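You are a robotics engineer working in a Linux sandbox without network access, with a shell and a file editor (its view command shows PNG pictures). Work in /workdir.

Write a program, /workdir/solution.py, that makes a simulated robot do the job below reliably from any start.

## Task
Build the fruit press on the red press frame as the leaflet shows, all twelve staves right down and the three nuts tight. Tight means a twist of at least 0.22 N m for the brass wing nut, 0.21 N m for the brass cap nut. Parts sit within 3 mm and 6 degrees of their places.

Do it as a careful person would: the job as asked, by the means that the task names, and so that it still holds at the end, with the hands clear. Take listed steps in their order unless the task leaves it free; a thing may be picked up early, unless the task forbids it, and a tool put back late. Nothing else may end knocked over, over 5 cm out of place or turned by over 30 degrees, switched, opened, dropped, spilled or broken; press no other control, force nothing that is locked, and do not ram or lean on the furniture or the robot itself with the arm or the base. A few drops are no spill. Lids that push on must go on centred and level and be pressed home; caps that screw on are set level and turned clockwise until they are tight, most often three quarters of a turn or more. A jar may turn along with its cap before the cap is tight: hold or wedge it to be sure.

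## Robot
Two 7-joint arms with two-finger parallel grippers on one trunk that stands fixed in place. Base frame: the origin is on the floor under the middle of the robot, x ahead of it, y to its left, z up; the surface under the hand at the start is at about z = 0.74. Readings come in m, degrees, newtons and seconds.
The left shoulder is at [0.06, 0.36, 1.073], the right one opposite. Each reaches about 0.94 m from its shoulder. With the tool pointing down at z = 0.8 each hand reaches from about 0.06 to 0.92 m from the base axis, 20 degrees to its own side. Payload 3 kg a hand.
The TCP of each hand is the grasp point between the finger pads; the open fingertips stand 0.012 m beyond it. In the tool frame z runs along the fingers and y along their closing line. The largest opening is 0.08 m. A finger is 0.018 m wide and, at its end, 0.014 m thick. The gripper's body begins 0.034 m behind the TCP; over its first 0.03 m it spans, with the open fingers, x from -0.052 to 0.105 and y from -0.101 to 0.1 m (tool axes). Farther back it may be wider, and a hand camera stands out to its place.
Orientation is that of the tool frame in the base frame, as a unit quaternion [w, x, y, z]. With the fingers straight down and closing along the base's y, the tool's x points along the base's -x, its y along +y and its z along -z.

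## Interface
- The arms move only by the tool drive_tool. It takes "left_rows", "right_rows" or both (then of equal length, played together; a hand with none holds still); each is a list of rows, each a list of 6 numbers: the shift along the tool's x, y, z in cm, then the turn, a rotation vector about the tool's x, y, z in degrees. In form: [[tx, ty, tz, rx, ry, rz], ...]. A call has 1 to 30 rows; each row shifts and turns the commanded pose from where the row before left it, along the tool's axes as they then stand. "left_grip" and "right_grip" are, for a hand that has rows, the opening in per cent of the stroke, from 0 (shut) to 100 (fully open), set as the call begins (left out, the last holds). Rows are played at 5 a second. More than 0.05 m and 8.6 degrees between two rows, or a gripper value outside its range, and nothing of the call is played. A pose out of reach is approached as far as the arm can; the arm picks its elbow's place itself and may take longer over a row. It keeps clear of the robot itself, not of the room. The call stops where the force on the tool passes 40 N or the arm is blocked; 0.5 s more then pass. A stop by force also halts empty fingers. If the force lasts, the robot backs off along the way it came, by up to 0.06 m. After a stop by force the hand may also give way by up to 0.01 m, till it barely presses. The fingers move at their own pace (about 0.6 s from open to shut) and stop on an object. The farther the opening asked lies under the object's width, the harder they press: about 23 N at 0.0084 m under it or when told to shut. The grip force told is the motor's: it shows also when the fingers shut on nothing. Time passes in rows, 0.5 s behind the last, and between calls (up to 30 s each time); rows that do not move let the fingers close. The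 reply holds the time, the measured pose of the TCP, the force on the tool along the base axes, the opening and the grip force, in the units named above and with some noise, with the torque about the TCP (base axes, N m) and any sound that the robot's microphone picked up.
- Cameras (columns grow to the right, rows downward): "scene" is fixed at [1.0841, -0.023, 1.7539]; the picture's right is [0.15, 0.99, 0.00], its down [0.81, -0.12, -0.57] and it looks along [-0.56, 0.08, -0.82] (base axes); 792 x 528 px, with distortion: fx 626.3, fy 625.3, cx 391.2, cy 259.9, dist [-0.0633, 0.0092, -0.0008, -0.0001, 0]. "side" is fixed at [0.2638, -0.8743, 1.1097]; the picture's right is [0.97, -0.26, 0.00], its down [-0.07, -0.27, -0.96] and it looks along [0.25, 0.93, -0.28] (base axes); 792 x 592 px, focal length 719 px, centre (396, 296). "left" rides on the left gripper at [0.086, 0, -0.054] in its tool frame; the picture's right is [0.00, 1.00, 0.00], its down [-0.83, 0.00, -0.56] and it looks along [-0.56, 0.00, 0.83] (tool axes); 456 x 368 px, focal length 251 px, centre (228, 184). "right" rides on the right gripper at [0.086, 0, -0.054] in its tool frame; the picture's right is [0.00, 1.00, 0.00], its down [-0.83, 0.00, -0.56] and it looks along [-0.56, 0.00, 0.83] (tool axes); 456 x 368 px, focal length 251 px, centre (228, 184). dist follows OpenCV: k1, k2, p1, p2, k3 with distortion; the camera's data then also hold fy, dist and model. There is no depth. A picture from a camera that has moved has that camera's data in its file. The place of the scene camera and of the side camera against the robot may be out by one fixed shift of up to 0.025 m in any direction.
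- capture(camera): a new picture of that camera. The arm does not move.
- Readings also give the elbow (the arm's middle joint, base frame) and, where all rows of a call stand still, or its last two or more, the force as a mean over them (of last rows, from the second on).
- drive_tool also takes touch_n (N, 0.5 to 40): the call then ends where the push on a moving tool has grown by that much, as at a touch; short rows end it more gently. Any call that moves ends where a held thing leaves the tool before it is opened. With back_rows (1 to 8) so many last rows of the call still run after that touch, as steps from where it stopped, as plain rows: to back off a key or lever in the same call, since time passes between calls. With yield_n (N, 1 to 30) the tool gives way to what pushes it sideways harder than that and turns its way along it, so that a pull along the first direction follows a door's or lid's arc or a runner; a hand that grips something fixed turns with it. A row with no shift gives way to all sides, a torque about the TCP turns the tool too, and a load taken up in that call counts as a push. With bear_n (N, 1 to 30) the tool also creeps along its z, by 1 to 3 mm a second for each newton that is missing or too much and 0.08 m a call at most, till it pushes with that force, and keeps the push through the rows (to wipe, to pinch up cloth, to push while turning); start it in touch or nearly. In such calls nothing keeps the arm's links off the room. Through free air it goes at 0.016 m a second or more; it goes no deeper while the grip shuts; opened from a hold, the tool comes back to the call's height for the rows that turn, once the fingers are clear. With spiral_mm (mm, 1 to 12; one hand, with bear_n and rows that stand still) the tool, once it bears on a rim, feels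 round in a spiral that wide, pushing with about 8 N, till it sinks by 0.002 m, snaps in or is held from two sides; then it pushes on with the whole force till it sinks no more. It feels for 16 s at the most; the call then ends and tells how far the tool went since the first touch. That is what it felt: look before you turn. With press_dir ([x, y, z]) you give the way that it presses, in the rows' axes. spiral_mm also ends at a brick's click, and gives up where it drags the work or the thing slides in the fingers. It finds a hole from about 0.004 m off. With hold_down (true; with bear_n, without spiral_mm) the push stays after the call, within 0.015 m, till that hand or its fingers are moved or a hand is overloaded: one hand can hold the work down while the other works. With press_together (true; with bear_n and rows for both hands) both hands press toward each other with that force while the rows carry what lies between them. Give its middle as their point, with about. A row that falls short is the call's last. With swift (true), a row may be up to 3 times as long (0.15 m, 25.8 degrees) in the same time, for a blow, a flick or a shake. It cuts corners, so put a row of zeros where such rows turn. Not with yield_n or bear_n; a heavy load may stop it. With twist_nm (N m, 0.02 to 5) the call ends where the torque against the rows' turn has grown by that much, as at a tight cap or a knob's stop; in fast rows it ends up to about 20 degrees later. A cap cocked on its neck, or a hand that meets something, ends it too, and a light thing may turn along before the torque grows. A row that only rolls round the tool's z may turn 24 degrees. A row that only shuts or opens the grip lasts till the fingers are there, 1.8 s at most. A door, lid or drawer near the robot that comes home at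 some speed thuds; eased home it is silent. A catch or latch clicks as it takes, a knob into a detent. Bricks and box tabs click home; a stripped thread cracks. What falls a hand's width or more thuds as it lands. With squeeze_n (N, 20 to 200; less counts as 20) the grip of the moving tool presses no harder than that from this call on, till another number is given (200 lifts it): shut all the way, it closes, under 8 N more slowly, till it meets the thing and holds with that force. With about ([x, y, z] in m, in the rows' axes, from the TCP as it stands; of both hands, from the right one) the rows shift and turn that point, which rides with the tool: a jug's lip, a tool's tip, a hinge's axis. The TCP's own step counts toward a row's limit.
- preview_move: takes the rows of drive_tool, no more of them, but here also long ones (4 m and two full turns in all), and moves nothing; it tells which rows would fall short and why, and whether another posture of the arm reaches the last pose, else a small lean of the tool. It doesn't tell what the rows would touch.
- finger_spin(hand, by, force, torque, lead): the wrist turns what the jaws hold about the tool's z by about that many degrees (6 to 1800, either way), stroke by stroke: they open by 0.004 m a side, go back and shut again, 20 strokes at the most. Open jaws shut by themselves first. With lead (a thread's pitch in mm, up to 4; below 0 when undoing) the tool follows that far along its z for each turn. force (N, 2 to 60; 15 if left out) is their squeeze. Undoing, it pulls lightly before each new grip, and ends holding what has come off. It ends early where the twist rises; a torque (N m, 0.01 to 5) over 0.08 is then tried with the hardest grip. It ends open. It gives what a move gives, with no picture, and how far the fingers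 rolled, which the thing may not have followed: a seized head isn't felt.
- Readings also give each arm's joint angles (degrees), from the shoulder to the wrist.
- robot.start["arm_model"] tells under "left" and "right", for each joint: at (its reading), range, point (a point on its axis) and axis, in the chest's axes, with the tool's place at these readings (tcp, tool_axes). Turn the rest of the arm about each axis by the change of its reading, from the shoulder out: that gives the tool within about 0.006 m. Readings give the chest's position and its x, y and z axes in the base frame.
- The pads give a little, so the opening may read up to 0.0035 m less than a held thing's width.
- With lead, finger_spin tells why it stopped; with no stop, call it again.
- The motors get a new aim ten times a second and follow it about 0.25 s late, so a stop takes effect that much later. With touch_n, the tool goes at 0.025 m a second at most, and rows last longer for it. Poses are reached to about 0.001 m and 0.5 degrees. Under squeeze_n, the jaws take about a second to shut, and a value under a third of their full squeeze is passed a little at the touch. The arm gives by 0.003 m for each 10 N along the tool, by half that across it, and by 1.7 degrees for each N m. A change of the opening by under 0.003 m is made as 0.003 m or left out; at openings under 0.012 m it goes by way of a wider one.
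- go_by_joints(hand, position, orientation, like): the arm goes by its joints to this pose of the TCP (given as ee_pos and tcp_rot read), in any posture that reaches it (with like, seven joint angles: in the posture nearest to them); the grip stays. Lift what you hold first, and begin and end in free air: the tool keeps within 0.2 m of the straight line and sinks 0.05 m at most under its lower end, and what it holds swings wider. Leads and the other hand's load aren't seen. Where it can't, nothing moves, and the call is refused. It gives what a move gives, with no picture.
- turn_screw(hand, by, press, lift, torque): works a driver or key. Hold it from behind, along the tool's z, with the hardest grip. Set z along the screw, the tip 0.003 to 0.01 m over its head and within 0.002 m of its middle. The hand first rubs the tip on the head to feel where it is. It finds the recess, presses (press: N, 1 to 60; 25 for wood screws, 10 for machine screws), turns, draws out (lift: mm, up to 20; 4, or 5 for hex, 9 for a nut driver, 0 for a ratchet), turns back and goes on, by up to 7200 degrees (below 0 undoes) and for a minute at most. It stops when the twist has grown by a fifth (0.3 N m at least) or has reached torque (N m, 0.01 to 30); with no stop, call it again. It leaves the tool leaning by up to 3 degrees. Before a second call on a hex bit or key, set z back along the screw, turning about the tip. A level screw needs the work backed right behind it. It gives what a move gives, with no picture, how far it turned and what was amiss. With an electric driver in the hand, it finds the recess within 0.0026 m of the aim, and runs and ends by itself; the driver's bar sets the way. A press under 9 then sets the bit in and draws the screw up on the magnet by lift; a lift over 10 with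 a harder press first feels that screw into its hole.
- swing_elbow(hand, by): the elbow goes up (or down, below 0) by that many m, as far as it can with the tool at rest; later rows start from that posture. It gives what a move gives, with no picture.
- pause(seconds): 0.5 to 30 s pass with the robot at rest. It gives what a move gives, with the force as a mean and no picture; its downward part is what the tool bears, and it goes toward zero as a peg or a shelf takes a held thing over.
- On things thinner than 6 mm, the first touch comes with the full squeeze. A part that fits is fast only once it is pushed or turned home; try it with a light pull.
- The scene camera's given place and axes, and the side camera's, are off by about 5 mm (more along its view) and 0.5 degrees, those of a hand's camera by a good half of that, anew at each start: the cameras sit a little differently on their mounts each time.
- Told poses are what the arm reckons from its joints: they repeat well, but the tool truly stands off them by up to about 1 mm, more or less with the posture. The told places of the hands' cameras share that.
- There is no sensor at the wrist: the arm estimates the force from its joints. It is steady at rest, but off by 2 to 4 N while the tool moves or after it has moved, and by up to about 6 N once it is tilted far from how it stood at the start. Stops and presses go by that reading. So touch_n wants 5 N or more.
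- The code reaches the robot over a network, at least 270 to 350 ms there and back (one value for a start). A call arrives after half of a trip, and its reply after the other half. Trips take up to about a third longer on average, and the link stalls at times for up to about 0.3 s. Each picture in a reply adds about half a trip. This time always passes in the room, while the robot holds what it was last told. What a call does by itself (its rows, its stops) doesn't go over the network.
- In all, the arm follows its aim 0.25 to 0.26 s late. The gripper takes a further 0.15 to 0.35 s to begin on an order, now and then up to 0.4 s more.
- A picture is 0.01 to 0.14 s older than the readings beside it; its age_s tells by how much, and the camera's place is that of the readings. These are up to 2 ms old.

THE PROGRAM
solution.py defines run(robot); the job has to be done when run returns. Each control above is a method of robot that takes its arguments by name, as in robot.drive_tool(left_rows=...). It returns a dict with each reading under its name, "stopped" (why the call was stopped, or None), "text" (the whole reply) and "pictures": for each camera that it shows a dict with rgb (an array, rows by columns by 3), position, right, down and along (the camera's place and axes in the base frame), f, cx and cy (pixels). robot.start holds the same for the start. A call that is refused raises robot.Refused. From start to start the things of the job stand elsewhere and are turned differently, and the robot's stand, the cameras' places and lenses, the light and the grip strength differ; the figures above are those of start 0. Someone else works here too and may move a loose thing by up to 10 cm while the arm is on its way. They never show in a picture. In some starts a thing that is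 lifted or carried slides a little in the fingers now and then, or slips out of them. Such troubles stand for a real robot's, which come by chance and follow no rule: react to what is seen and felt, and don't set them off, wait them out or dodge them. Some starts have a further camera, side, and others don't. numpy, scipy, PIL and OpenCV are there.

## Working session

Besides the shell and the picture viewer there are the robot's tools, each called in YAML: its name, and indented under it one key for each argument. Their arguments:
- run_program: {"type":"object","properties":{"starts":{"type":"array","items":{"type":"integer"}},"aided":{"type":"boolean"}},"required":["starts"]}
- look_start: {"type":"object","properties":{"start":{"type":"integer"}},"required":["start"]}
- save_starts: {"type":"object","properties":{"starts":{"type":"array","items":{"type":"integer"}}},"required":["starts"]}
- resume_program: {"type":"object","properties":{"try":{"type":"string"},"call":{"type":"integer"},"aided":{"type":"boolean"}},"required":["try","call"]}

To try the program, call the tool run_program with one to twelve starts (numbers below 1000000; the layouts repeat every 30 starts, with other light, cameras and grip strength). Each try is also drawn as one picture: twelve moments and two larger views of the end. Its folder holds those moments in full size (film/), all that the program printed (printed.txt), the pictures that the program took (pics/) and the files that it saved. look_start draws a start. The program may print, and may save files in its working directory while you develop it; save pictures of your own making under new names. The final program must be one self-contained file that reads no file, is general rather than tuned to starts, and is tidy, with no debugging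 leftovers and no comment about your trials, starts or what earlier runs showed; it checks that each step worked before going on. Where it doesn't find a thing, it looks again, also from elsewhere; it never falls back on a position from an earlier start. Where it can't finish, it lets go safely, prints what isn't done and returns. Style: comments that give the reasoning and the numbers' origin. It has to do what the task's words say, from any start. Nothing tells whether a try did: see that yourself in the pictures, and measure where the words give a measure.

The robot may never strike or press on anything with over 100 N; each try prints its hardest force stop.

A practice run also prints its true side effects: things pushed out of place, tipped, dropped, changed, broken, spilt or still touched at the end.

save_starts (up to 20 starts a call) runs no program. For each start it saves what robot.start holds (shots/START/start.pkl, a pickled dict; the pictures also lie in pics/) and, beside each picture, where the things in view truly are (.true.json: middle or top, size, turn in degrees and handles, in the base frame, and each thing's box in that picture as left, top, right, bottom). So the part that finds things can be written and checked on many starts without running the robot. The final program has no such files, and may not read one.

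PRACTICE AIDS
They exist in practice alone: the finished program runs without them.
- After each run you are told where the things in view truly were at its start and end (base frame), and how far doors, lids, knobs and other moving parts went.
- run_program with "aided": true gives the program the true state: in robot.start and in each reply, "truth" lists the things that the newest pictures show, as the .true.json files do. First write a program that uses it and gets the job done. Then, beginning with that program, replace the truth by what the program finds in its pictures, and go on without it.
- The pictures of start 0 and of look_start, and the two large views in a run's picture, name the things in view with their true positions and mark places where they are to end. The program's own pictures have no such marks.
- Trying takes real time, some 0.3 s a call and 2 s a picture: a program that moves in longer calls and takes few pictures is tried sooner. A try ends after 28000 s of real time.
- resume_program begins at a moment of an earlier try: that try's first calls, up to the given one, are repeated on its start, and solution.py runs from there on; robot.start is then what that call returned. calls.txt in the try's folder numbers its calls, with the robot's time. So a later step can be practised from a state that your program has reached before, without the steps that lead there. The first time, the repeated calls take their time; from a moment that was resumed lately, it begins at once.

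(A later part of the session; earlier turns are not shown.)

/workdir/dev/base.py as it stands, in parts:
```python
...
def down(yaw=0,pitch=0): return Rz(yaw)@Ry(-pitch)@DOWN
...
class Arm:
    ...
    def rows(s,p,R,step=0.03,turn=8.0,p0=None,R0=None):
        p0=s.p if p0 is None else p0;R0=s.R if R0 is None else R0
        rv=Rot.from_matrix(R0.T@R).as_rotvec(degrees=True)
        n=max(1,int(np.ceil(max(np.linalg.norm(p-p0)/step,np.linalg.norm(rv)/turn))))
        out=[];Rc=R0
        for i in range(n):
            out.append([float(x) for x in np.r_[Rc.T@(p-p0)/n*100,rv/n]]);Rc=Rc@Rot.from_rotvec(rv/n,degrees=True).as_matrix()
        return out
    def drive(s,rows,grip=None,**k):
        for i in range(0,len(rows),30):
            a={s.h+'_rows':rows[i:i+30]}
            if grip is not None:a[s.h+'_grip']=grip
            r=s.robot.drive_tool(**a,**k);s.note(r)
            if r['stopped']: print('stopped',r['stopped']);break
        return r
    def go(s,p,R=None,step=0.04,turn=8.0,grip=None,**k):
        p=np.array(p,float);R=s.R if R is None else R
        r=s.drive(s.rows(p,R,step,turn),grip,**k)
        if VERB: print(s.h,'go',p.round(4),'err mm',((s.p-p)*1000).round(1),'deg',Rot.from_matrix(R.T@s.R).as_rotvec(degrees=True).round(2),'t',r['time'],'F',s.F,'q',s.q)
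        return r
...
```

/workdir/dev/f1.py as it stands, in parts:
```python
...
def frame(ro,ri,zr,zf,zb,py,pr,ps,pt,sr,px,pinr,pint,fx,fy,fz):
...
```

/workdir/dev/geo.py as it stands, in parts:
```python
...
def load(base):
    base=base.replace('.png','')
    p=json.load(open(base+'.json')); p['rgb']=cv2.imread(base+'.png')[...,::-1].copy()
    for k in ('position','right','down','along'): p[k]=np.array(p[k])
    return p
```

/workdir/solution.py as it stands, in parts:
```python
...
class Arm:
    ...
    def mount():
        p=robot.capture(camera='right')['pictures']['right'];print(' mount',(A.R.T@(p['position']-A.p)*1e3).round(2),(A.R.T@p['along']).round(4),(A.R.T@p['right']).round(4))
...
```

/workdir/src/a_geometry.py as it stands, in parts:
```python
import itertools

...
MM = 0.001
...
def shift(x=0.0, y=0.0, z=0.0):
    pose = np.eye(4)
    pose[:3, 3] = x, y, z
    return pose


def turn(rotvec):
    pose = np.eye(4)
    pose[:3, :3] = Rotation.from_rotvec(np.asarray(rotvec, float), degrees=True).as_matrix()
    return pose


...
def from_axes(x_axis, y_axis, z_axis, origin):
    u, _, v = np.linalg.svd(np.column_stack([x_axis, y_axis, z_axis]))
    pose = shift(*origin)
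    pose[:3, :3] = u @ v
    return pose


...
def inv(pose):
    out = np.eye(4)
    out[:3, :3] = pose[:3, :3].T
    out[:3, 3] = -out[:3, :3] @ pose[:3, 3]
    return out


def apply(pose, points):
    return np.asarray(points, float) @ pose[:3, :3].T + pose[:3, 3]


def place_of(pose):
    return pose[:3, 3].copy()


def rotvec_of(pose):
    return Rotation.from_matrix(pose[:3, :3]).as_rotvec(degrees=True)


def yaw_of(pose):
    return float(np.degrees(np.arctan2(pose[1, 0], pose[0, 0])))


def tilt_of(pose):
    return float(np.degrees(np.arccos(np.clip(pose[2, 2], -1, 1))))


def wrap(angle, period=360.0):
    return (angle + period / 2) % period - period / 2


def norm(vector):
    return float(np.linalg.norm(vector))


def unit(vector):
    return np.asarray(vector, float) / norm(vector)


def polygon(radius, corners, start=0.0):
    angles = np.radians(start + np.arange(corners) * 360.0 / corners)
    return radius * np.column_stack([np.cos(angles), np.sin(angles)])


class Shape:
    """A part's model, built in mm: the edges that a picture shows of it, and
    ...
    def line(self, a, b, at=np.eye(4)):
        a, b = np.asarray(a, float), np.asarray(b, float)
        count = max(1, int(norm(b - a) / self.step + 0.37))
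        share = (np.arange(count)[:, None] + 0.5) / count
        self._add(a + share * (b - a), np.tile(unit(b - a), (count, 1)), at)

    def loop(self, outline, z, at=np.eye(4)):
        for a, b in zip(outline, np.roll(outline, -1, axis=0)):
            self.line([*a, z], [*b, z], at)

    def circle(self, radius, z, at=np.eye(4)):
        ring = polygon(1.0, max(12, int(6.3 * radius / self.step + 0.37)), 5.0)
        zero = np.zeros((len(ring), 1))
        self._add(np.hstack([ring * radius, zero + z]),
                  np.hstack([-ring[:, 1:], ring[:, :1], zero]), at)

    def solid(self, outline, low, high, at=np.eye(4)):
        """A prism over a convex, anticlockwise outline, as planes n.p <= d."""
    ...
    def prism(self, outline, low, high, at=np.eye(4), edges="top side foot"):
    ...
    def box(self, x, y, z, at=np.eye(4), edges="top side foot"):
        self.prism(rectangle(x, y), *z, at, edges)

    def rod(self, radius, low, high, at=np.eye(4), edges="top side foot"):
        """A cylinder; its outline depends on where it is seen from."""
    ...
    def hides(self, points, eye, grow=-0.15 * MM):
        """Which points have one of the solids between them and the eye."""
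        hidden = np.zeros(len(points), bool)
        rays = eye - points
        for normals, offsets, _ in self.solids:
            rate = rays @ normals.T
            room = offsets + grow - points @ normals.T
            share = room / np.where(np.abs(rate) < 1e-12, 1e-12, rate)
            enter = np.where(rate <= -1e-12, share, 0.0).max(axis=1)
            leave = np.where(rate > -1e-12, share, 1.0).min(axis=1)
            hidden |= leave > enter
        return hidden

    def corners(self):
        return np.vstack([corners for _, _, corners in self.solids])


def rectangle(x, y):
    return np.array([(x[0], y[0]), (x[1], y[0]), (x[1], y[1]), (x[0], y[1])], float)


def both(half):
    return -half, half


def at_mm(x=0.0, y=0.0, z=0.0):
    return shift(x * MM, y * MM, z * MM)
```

```bash
cd /workdir/dev
cat > ex5.py <<'E'
def run(robot):
    L=Arm(robot,'left');A=Arm(robot,'right')
    L.go([0.45,0.40,1.15],down())
    A.go([0.5,-0.25,1.05],down(90),grip=0)
    out={}
    for y in (0,25,50,75,95,-50):
        for x in ((-60,-52,-44,-36,-28,-20,20,28,36,46,60,72) if y in(0,50) else (-52,-40,-28,28,40)):
            # post in tool frame at (x,y): tool x=-Y, tool y=-X
            p=np.array([0.5+y/1e3,-0.175+x/1e3,0.957-0.030])
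            if abs(x)<22 and abs(y)<35: continue
            A.go([A.p[0],A.p[1],0.93] if A.p[2]<0.93 else A.p);
            if abs(A.p[0]-p[0])>0.01 or np.sign(A.p[1]+.175)!=np.sign(x): A.go([A.p[0],A.p[1],0.98]);A.go([p[0],p[1],0.98])
            A.go(p,down(90))
            r=A.drive(A.rows(p-[0,0,0.05],down(90),step=0.004),touch_n=6)
            out[x,y]=round((0.957-A.p[2])*1e3) if r['stopped'] else None
    for y in (0,25,50,75,95,-50): print('RES',y,{k[0]:v for k,v in out.items() if k[1]==y})
    A.go(A.p+[0,0,0.2])
E
sed -i "s/if r\['stopped'\]: print('stopped',r\['stopped'\]);break/if r['stopped']:\n                if 'as much as was asked' not in r['stopped']: print('stopped',r['stopped'])\n                break/" base.py; cat base.py ex5.py > ../solution.py
```

```text
(no output)
```

run_program:
  starts: [2]
  aided: true

```text
start 2: the program ran to its end; ended at 272 s after 151 calls; force stops 0; side effects: none; picture: runs/007_start2/film.png
truly, at the start (base frame, m): black hoop cage middle [0.586, 0.357, 0.784], turned -11.0 degrees; beech stave middle [0.36, 0.165, 0.804], turned -90.0 degrees; beech stave middle [0.406, 0.165, 0.804], turned -90.0 degrees; beech stave middle [0.452, 0.165, 0.804], turned -90.0 degrees; beech stave middle [0.498, 0.165, 0.804], turned -90.0 degrees; beech stave middle [0.544, 0.165, 0.804], turned -90.0 degrees; beech stave middle [0.59, 0.165, 0.804], turned -90.0 degrees; beech stave middle [0.36, -0.265, 0.804], turned -90.0 degrees; beech stave middle [0.406, -0.265, 0.804], turned -90.0 degrees; beech stave middle [0.452, -0.265, 0.804], turned -90.0 degrees; beech stave middle [0.498, -0.265, 0.804], turned -90.0 degrees; beech stave middle [0.544, -0.265, 0.804], turned -90.0 degrees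; beech stave middle [0.59, -0.265, 0.804], turned -90.0 degrees; press head middle [0.607, -0.501, 0.812], turned -86.0 degrees; steel collar middle [0.572, 0.109, 0.744], turned -179.0 degrees; steel collar middle [0.439, -0.185, 0.744], turned -82.0 degrees
truly, at the end (base frame, m): black hoop cage middle [0.586, 0.357, 0.784], turned -11.0 degrees; beech stave middle [0.36, 0.165, 0.804], turned -90.0 degrees; beech stave middle [0.406, 0.165, 0.804], turned -90.0 degrees; beech stave middle [0.452, 0.165, 0.804], turned -90.0 degrees; beech stave middle [0.498, 0.165, 0.804], turned -90.0 degrees; beech stave middle [0.544, 0.165, 0.804], turned -90.0 degrees; beech stave middle [0.59, 0.165, 0.804], turned -90.0 degrees; beech stave middle [0.36, -0.265, 0.804], turned -90.0 degrees; beech stave middle [0.406, -0.265, 0.804], turned -90.0 degrees; beech stave middle [0.452, -0.265, 0.804], turned -90.0 degrees; beech stave middle [0.498, -0.265, 0.804], turned -90.0 degrees; beech stave middle [0.544, -0.265, 0.804], turned -90.0 degrees; beech stave middle [0.59, -0.265, 0.804], turned -90.0 degrees; press head middle [0.607, -0.501, 0.812], turned -86.0 degrees; steel collar middle [0.572, 0.109, 0.744], turned -179.0 degrees; steel collar middle [0.439, -0.185, 0.744], turned -82.0 degrees
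RES 0 {-60: None, -52: 45, -44: 45, -36: 45, -28: 45, 28: None, 36: None, 46: None, 60: 75, 72: 64}
RES 25 {-52: None, -40: None, -28: None, 28: None, 40: None}
RES 50 {-60: None, -52: None, -44: None, -36: None, -28: None, -20: 39, 20: 37, 28: None, 36: None, 46: None, 60: 78, 72: None}
RES 75 {-52: None, -40: None, -28: None, 28: None, 40: None}
RES 95 {-52: None, -40: None, -28: None, 28: None, 40: None}
RES -50 {-52: None, -40: None, -28: None, 28: None, 40: None}
```

```bash
cd /workdir/src
cat > b_models.py <<'E'


# --------------------------------------------------------------------------
# The parts. Sizes (mm) are measured on the parts themselves; each part's
# frame has its origin in the middle of its foot and z up, as it is built in.
# --------------------------------------------------------------------------

POST_Y, POST_SHOULDER, POST_TOP = 125.0, 182.0, 217.0
TRAY_FLOOR, PIN_X, PIN_TOP = 45.0, 86.0, 59.0
RACK_Y, RACK_X, RACK_PITCH, RACK_FLOOR, RACK_TOP = 215.0, -25.0, 46.0, 4.0, 23.7
CAGE_TOP, SLOT_RADIUS = 88.0, 66.0
STAVE_LENGTH = 120.0
BAR_FOOT, BAR_TOP, SQUARE_FOOT, SQUARE_TOP, SPINDLE_TOP = 42.0, 57.5, 121.0, 131.0, 143.5
COLLAR_TOP, HANDLE_TOP, CAP_TOP = 8.0, 12.0, 24.0
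HUB_RADIUS, WING_TIP_X, WING_TIP_Z = 8.5, 20.8, 15.1
FINGERTIP = 12.3    # beyond the TCP


def frame_shape():
    shape = Shape(5.0)
    shape.solid(polygon(103.0, 24), 36.0, TRAY_FLOOR)
    shape.circle(104.0, 55.8)
    shape.circle(100.6, 55.8)
    shape.circle(100.6, TRAY_FLOOR)
    for k in range(24):
        shape.box((100.8, 103.0), both(13.4), (36.0, 55.8), turn(Z * 15 * k), "")
    shape.box((-135.0, -100.0), both(19.0), (36.0, 55.0), edges="")     # spout
    shape.box(both(25.0), both(146.5), (0.0, 8.5), edges="top")
    shape.box(both(125.0), both(25.0), (0.0, 8.5), edges="")
    for side in (-1, 1):
        post, pin = at_mm(y=side * POST_Y), at_mm(x=side * PIN_X)
        shape.rod(7.85, 8.5, POST_SHOULDER, post, "top side")
        shape.rod(3.6, POST_SHOULDER, POST_TOP - 0.5, post, "")
        shape.circle(3.0, POST_TOP, post)
        shape.rod(4.0, TRAY_FLOOR, PIN_TOP - 2.6, pin, "side")
        shape.circle(2.0, PIN_TOP, pin)
    return shape


def rack_shape():
    shape = Shape(6.0)
    shape.box(both(132.0), both(25.0), (0.0, RACK_TOP), edges="top side")
    return shape


def stave_shape():
    """x is across its thickness. Both ends are chamfered by 1.8 mm."""
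    shape = Shape(3.0)
    shape.box(both(5.0), both(13.0), (3.0, STAVE_LENGTH - 3.0), edges="side")
    shape.box(both(3.2), both(11.2), (0.0, STAVE_LENGTH), edges="top foot")
    return shape


def cage_shape():
    """Two twelve-sided double hoops on six straps, with the two lugs along y."""
    shape = Shape(5.0)
    spread = np.tan(np.radians(15))

    def wall(inner, outer):
        return [(inner, -inner * spread), (outer, -outer * spread),
                (outer, outer * spread), (inner, inner * spread)]

    for k, (low, high) in itertools.product(range(12), ((0.0, 14.2), (70.1, CAGE_TOP))):
        side = turn(Z * (15 + 30 * k))
        shape.solid(wall(72.0, 73.5), low, high, side)
        shape.solid(wall(58.5, 60.0), low, high, side)
        shape.solid([(62.0, -2.4), (74.5, -5.4), (74.5, 5.4), (62.0, 2.4)], low, high - 2,
                    turn(Z * 30 * k))
        for radius, z in itertools.product((58.5, 73.5), (low, high)):
            half = radius * spread - 2.0
            shape.line((radius, -half, z), (radius, half, z), side)
    for k in range(6):
        shape.box((74.7, 77.3), both(3.9), (0.0, 84.0), turn(Z * 60 * k), "side")
    for angle in (90, -90):
        shape.box((74.0, 96.9), both(10.8), (0.0, 4.0), turn(Z * angle), "top")
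        shape.circle(4.5, 4.0, turn(Z * angle) @ at_mm(x=PIN_X))
    return shape


def head_shape():
    """The bar (along x) with its spindle and pressing plate."""
    shape = Shape(4.0)
    shape.box(both(140.0), both(14.0), (BAR_FOOT, BAR_TOP))
    for side in (-1, 1):
        shape.circle(4.5, BAR_TOP, at_mm(x=side * POST_Y))
    shape.rod(55.0, 0.0, 12.6, edges="top foot")
    shape.rod(12.0, 12.6, BAR_FOOT, edges="")
    shape.rod(13.0, BAR_TOP, 65.3, edges="top side")
    shape.rod(7.0, 65.3, SQUARE_FOOT, edges="side")
    shape.step = 2.0
    shape.box(both(5.0), both(5.0), (SQUARE_FOOT, SQUARE_TOP), edges="top side")
    shape.rod(3.6, SQUARE_TOP, SPINDLE_TOP - 0.5, edges="")
    shape.circle(3.0, SPINDLE_TOP)
    return shape


def collar_shape():
    shape = Shape(1.5)
    shape.rod(12.0, 0.0, COLLAR_TOP)
    shape.circle(4.0, COLLAR_TOP)
    return shape


def wing_nut_shape():
    """The wings stand out along x."""
    shape = Shape(1.5)
    shape.rod(HUB_RADIUS, 0.0, 13.1)
    shape.circle(4.1, 13.1)
    shape.circle(4.1, 0.0)
    wing = np.array([(8.0, 3.5), (15.2, 6.4), (WING_TIP_X, WING_TIP_Z), (18.8, 23.6),
                     (13.0, 22.7), (8.0, 14.7)])
    for angle in (0, 180):
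        shape.prism(wing, -2.0, 2.0, turn(Z * angle) @ turn(X * 90), "top foot")
    return shape


def handle_shape():
    shape = Shape(2.5)
    shape.box(both(14.0), both(14.0), (0.0, HANDLE_TOP), edges="top side")
    shape.loop(rectangle(both(5.5), both(5.5)), HANDLE_TOP)
    for k in range(4):
        arm = turn(Z * 90 * k)
        shape.rod(6.2, 14.0, 56.0, arm @ at_mm(z=6.0) @ turn(Y * 90), "side")
        shape.box((56.0, 60.0), both(3.0), (3.0, 9.0), arm, "")
    return shape


def cap_nut_shape():
    """A ten-sided knob, with corners on x, over a round foot."""
    shape = Shape(1.5)
    shape.prism(polygon(13.9, 10), 15.5, CAP_TOP - 0.3, edges="top")
    shape.rod(11.0, 0.0, 11.0, edges="side foot")
    shape.rod(12.0, 11.0, 15.5, edges="")
    return shape


def leaflet_shape():
    """The board: its foot edge lies along y, and it leans back toward x."""
    shape = Shape(8.0)
    shape.box((0.0, 3.0), both(210.0), (0.0, 305.0), turn(Y * 30), "")
    corners = [(0, -210, 0), (0, 210, 0), (0, 210, 305), (0, -210, 305)]
    for a, b in zip(corners, corners[1:] + corners[:1]):
        shape.line(a, b, turn(Y * 30))
    shape.box((0.0, 160.0), both(210.0), (0.0, 3.0), edges="")
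    return shape


def finger_shape(gap):
    """Both fingers in the tool's frame. The edges are those of the black pads
    that the hand's camera sees; they tell where that camera sits."""
    shape = Shape(1.0)
    for side in (-1, 1):
        def y(depth):
            return side * (gap / MM / 2 + depth)

        shape.line((8.7, y(2), -5.45), (8.7, y(8), -5.45))
        shape.line((-8.7, y(2), -5.55), (-8.7, y(7), -5.55))
        shape.line((8.7, y(9.47), -4.5), (8.7, y(9.47), 7.5))
        shape.line((8.8, y(14.4), -4.5), (8.8, y(14.3), 7.5))
        shape.line((7.5, y(1.5), 10.55), (7.5, y(8), 10.55))
        shape.box(both(9.5), sorted((y(-1.6), y(15.2))), (-6.2, 12.3), edges="")
        shank = [(y(8), -5.0), (y(15.5), -5.0), (y(28), -30.0), (y(28), -45.0), (y(8), -45.0)]
        shape.solid(shank[::-side], -11.5, 11.5, turn(Z * 90) @ turn(X * 90))
    return shape


def box_skin(x, y, z, step=8.0):
    """Points (m) over the faces of a box (mm)."""
    axes = [np.linspace(low, high, int(np.ceil((high - low) / step)) + 1) for low, high in (x, y, z)]
    grid = np.stack(np.meshgrid(*axes, indexing="ij"), axis=-1)
    outer = np.ones(grid.shape[:3], bool)
    outer[1:-1, 1:-1, 1:-1] = False
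    return grid[outer] * MM


# The hand behind the fingers: its slim body, the lump opposite the camera, the
# camera on its stalk, and the last link with its button block.
HAND_SKIN = np.vstack([
    box_skin(both(20), both(101), (-44, -34)), box_skin(both(24), both(102), (-80, -46)),
    box_skin(both(33), both(102), (-135, -84), 12), box_skin(both(45), both(45), (-160, -100), 12),
    box_skin((-52, -24), both(20), (-96, -45)), box_skin((68, 106), both(18), (-74, -35)),
    box_skin((30, 68), both(8), (-100, -66))])


def finger_skin(gap):
    half = gap / MM / 2
    one = np.vstack([box_skin(both(9), (half, half + 14.4), (-6, FINGERTIP), 5),
                     box_skin(both(10.5), (half + 8, half + 20), (-18, -6), 6),
                     box_skin(both(10.5), (half + 8, half + 27), (-34, -18), 8)])
    return np.vstack([one, one * (1, -1, 1)])


def shape_skin(shape):
    """Points over a part, to keep it clear of the others while it is carried."""
    points = np.vstack([shape.corners(), shape.points])
    _, first = np.unique(np.round(points / (6 * MM)), axis=0, return_index=True)
    return points[first]


SHAPES = {"frame": frame_shape(), "rack": rack_shape(), "leaflet": leaflet_shape(),
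          "cage": cage_shape(), "stave": stave_shape(), "head": head_shape(),
          "collar": collar_shape(), "wing nut": wing_nut_shape(), "handle": handle_shape(),
          "cap nut": cap_nut_shape()}


class Thing:
    """Something on the table: its kind, where it is thought to be, and its state."""

    def __init__(self, kind, pose, state="loose"):
        self.kind, self.pose, self.state = kind, pose, state
        self.shape = SHAPES[kind]


def clearance(points, radii, things):
    """The least distance from these balls to the things. Taken to the solids'
    face planes, it errs on the safe side near corners."""
    least = 1.0
    for thing in things:
        local = apply(inv(thing.pose), points)
        low, high = thing.shape.bounds()
        near = np.maximum(low - local, local - high).max(axis=1) - radii < min(least, 0.04)
        if near.any():
            normals, offsets, starts = thing.shape.planes()
            gaps = np.maximum.reduceat(local[near] @ normals.T - offsets, starts, axis=1)
            least = min(least, float((gaps.min(axis=1) - radii[near]).min()))
    return min(least, 0.04)
E
python3 - <<'E'
import re
s=open('a_geometry.py').read()
s=s.replace('''    def corners(self):
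        return np.vstack([corners for _, _, corners in self.solids])
''','''    @functools.cache
    def corners(self):
        return np.vstack([corners for _, _, corners in self.solids])

    @functools.cache
    def bounds(self):
        return self.corners().min(axis=0), self.corners().max(axis=0)

    @functools.cache
    def planes(self):
        """All solids' planes in one list, and where each solid's begin in it."""
        normals, offsets, _ = zip(*self.solids)
        return np.vstack(normals), np.concatenate(offsets), np.cumsum([0, *map(len, offsets)])[:-1]
''')
a=s.index('        hidden = np.zeros(len(points), bool)');b=s.index('    @functools.cache\n    def corners')
s=s[:a]+'''        normals, offsets, starts = self.planes()
        rate = (eye - points) @ normals.T
        rate[np.abs(rate) < 1e-12] = 1e-12
        share = (offsets + grow - points @ normals.T) / rate
        enter = np.maximum.reduceat(np.where(rate < 0, share, 0.0), starts, axis=1)
        leave = np.minimum.reduceat(np.where(rate > 0, share, 1.0), starts, axis=1)
        return (np.minimum(leave, 1.0) > np.maximum(enter, 0.0)).any(axis=1)

'''+s[b:]
s=s.replace('import itertools','import functools\nimport itertools')
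open('a_geometry.py','w').write(s)
E
cat > d_arm.py <<'E'


# --------------------------------------------------------------------------
# The arms.
# --------------------------------------------------------------------------

FINGERS_DOWN = turn(Y * 180)
# The hand camera's place on the tool by the data sheet; calibration corrects it.
NOMINAL_MOUNT = from_axes(Y, (-0.8268, 0, -0.5625), (-0.5625, 0, 0.8268), (0.086, 0, -0.054))
STROKE = 0.08
STILL = [0.0] * 6


def hand_pose(position, yaw=0.0, pitch=0.0):
    """Fingers down. At yaw 0 the camera is on the robot's side of them; a
    pitch below 0 raises it until, at -34, it looks straight down."""
    return shift(*position) @ turn(Z * yaw) @ turn(Y * -pitch) @ FINGERS_DOWN


def lifted(pose, height):
    return shift(z=height) @ pose


def between(start, end, step, degrees=8.0, extra_turns=0):
    """Poses along a straight line, start left out. The turn is split into a
    lean and a roll about the tool's z, so the roll can go the long way round."""
    change = inv(start) @ end
    axis = np.cross(Z, change[:3, 2])
    lean = unit(axis) * tilt_of(change) if norm(axis) > 1e-9 else np.zeros(3)
    roll = yaw_of(turn(-lean) @ change) + 360 * extra_turns
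    travel = place_of(end) - place_of(start)
    count = max(1, int(np.ceil(max(norm(travel) / step, np.hypot(norm(lean), roll) / degrees))))
    return [shift(*(travel * share)) @ start @ turn(lean * share) @ turn(Z * roll * share)
            for share in np.arange(1, count + 1) / count]


class Arm:
    def __init__(self, robot, side):
        self.robot, self.side = robot, side
        self.sign = 1 if side == "left" else -1
        model = robot.start["arm_model"][side]
        chest = from_axes(*robot.start["chest axes"], robot.start["chest position"])
        self.zero = np.array(model["at"])
        self.limits = np.array(model["range"])
        self.pivots = apply(chest, model["point"])
        self.axes = np.array(model["axis"]) @ chest[:3, :3].T
        self.axes /= np.linalg.norm(self.axes, axis=1, keepdims=True)
        self.zero_pose = chest @ from_axes(*model["tool_axes"], model["tcp"])
        self.mount = NOMINAL_MOUNT
        self.load = None            # the Thing in the fingers
        self.hold = np.eye(4)       # its pose in the tool's frame
        self.read(robot.start)

    def read(self, reply):
        w, x, y, z = reply[self.side + "_tcp_rot"]
        self.pose = shift(*reply[self.side + "_ee_pos"])
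        self.pose[:3, :3] = Rotation.from_quat([x, y, z, w]).as_matrix()
        self.joints = np.array(reply[self.side + "_joint angles"])
        self.gap = reply[self.side + "_finger_gap"]
        self.force = np.array(reply[self.side + "_force"])
        self.torque = np.array(reply[self.side + "_ft_torque"])
        self.stopped = reply["stopped"]
        self.reply = reply

    # ---- kinematics, to foresee reach, joint ends and the links' whereabouts

    def forward(self, joints):
        """The tool's pose and each joint's point and axis."""
        turns = Rotation.from_rotvec(self.axes * (joints - self.zero)[:, None], degrees=True)
        rotation, origin = np.eye(3), np.zeros(3)
        pivots, axes = np.zeros((7, 3)), np.zeros((7, 3))
        for k, matrix in enumerate(turns.as_matrix()):
            pivots[k], axes[k] = rotation @ self.pivots[k] + origin, rotation @ self.axes[k]
            rotation = rotation @ matrix
            origin = pivots[k] - rotation @ self.pivots[k]
        moved = shift(*origin)
        moved[:3, :3] = rotation
        return moved @ self.zero_pose, pivots, axes

    def solve(self, goal, joints, rounds=6, tidy=0.0):
        """Joint angles near the given ones that reach goal, or None. With
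        tidy the elbow is also drawn toward the upright plane of the arm."""
        for _ in range(rounds):
            pose, pivots, axes = self.forward(joints)
            error = np.r_[place_of(goal) - place_of(pose), 0.3 * np.radians(rotvec_of(goal @ inv(pose)))]
            if norm(error) < 0.0005 and not tidy:
                break
            jacobian = np.vstack([np.cross(axes, place_of(pose) - pivots).T, 0.3 * axes.T])
            inverse = jacobian.T @ np.linalg.inv(jacobian @ jacobian.T + 1e-4 * np.eye(6))
            wish = -tidy * joints * (np.arange(7) == 2)
            step = np.degrees(inverse @ error) + wish - inverse @ jacobian @ wish
            joints = joints + step * min(1.0, 25.0 / max(np.abs(step).max(), 1e-9))
        return joints if norm(error) < 0.002 else None

    def slack(self, joints):
        """Degrees to the nearest joint end. An all but straight elbow counts as one."""
        if joints is None:
            return -1.0
        return float(min((joints - self.limits[:, 0]).min(), (self.limits[:, 1] - joints).min() + 2,
                         joints[3] - 36.0))

    def natural(self, pose):
        """The elbow-up joint angles for a pose, the wrist's roll nearest its
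        middle; None if there are none with 6 degrees to spare."""
        out = place_of(pose) - self.pivots[0]
        guess = np.array([-self.sign * np.degrees(np.arctan2(out[1], out[0])), 15, 0, 120, 0, 50, 0.0])
        start = self.forward(guess)[0]
        for waypoint in between(start, pose, 0.15, 30.0):
            guess = self.solve(waypoint, guess, 8, 0.5)
            if guess is None:
                return None
        middle = self.limits[6].mean()
        guess[6] = middle + wrap(guess[6] - middle)
        return guess if self.slack(guess) > 6.0 else None

    def balls(self, pose, joints, gap, hold=None, shape=None):
        """Hand, fingers, wrist, forearm and load as points with radii."""
        _, pivots, _ = self.forward(joints)
        wrist, elbow = pivots[5], pivots[3]
        links = np.array([apply(pose, Z * -0.2), wrist, wrist + 0.3 * (elbow - wrist),
                          wrist + 0.6 * (elbow - wrist), elbow])
        skin = [HAND_SKIN, finger_skin(gap)]
        if shape is not None:
            skin.append(apply(hold, shape_skin(shape)))
        skin = apply(pose, np.vstack(skin))
        return np.vstack([skin, links]), np.r_[np.zeros(len(skin)), 0.055, 0.075, 0.08, 0.07, 0.08]

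    # ---- motion

    def drive(self, rows, opening=None, **options):
        """Plays rows, 30 to a call; tells whether they ran to their end."""
        if opening is not None:
            options[self.side + "_grip"] = float(np.clip(100 * opening / STROKE, 0, 100))
        for first in range(0, len(rows), 30):
            part = [[float(value) for value in row] for row in rows[first:first + 30]]
            self.read(self.robot.drive_tool(**{self.side + "_rows": part}, **options))
            if self.stopped:
                return False
        return True

    def follow(self, poses, opening=None, rest=2, **options):
        """Moves through poses, then rests: the arm is 0.25 s behind its aim."""
        steps = [inv(a) @ b for a, b in zip([self.pose] + poses, poses)]
        rows = [[*(place_of(step) * 100), *rotvec_of(step)] for step in steps]
        return self.drive(rows + [STILL] * rest, opening, **options)

    def slide(self, vector, step=0.01, opening=None, rest=2, **options):
        """Shifts the commanded pose by a vector of the base frame."""
        count = max(1, int(np.ceil(norm(vector) / step)))
        row = [*(self.pose[:3, :3].T @ vector * 100 / count), 0, 0, 0]
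        return self.drive([row] * count + [STILL] * rest, opening, **options)

    def set_grip(self, opening, **options):
        """The fingers need up to 0.75 s to start and 0.6 s to travel."""
        self.drive([STILL] * 5, opening, **options)

    def look(self):
        picture = self.robot.capture(camera=self.side)["pictures"][self.side]
        return View(picture, self)
E
sed -i 's/^def shape_skin/@functools.cache\ndef shape_skin/' b_models.py
cd ../dev; cat > ex6.py <<'E'
def run(robot):
    import pickle
    arms={s:Arm(robot,s) for s in('left','right')};out=[]
    st=[t['centre'] for t in robot.start['truth'] if t['name']=='beech stave'];c=np.mean(st,0)+[.025,0,0];c[2]=.76
    def go(a,p): a.follow(between(a.pose,p,.045))
    def look(a,target,d,yaw,pitch):
        p=hand_pose((0,0,0),yaw,pitch);p=shift(*(np.array(target)-apply(p@NOMINAL_MOUNT,Z*d)))@p
        assert p[2,3]>1.04,p
        if a.natural(p) is None: print('no reach',a.side,target,yaw,pitch);return
        go(a,p);pic=robot.capture(camera=a.side)['pictures'][a.side];out.append((a.side,a.pose.copy(),a.gap,pic))
    for s,o in (('left','right'),('right','left')):
        a,b=arms[s],arms[o];g=a.sign
        go(b,hand_pose((.4,-g*.52,1.15)))
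        look(a,(.5,g*.1,.74),.52,0,-25)
        look(a,c+[0,g*.40,0],.45,0,-25)
        look(a,c+[-.05,0,0],.42,0,-25)
        look(a,c,.42,-g*45,0)
        look(a,c,.42,-g*100,-10)
        go(a,hand_pose(place_of(a.pose),0))
    pickle.dump((c,out,robot.start['truth']),open('views.pkl','wb'))
E
cat > build.sh <<'E'
cd /workdir; cat src/[a-z]_*.py "$@" > solution.py
E
cat ../src/a_geometry.py ../src/b_models.py ../src/d_arm.py ex6.py > ../solution.py; cd ..; python3 - <<'E'
import pickle,time
from solution import *
class R: start=pickle.load(open('shots/19/start.pkl','rb'))
for s in('left','right'):
    a=Arm(R,s);print((a.forward(a.joints)[0]-a.pose).round(3).max())
    t=time.time()
    for p,y in(([.5,-.2,.9],0),([.664,-.183,.9],0),([.6,-.1,.9],90),([.6,-.1,.9],-90),([.3,0,.755],180)):
        q=a.natural(hand_pose(p,y));print(s,p,y,None if q is None else q.round(0))
    print(time.time()-t)
E
```

```text
0.001
left [0.5, -0.2, 0.9] 0 [53. 39. -1. 86.  1. 54. 51.]
left [0.664, -0.183, 0.9] 0 None
left [0.6, -0.1, 0.9] 90 None
left [0.6, -0.1, 0.9] -90 [ 40.  39.   1.  87.  -1.  54. -49.]
left [0.3, 0, 0.755] 180 [  52.   24.    3.  147.   -7.    9. -119.]
0.025078773498535156
0.001
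right [0.5, -0.2, 0.9] 0 [ 20.   3.  -0. 143.   0.  33.  20.]
right [0.664, -0.183, 0.9] 0 [ 17.  26.  -0. 109.   0.  45.  16.]
right [0.6, -0.1, 0.9] 90 [ 25.  22.   1. 116.  -0.  42. -64.]
right [0.6, -0.1, 0.9] -90 None
right [0.3, 0, 0.755] 180 [  52.   24.    3.  147.   -7.    9. -119.]
0.022156953811645508
```

```bash
cd /workdir; ls; ls src dev runs; wc -l src/* dev/*
```

```text
dev
pics
runs
shots
solution.py
src
start0
v
dev:
ba.py
base.py
build.sh
crop.py
ex1.py
ex2.py
ex3.py
ex4.py
ex5.py
ex6.py
f1.json
f1.py
f2.json
f2.py
f3.json
f3.py
f4.py
f5.py
geo.py
ortho.py
sfit.py
sheet.py

runs:
003_start0
004_start2
005_start2
006_start2
007_start2

src:
a_geometry.py
b_models.py
d_arm.py
  204 src/a_geometry.py
  227 src/b_models.py
  159 src/d_arm.py
   52 dev/ba.py
   44 dev/base.py
    1 dev/build.sh
   13 dev/crop.py
   29 dev/ex1.py
   20 dev/ex2.py
   20 dev/ex3.py
   42 dev/ex4.py
   17 dev/ex5.py
   20 dev/ex6.py
    0 dev/f1.json
   26 dev/f1.py
    0 dev/f2.json
   39 dev/f2.py
    0 dev/f3.json
   19 dev/f3.py
   52 dev/f4.py
    8 dev/f5.py
   28 dev/geo.py
   24 dev/ortho.py
   75 dev/sfit.py
   14 dev/sheet.py
 1133 total
```

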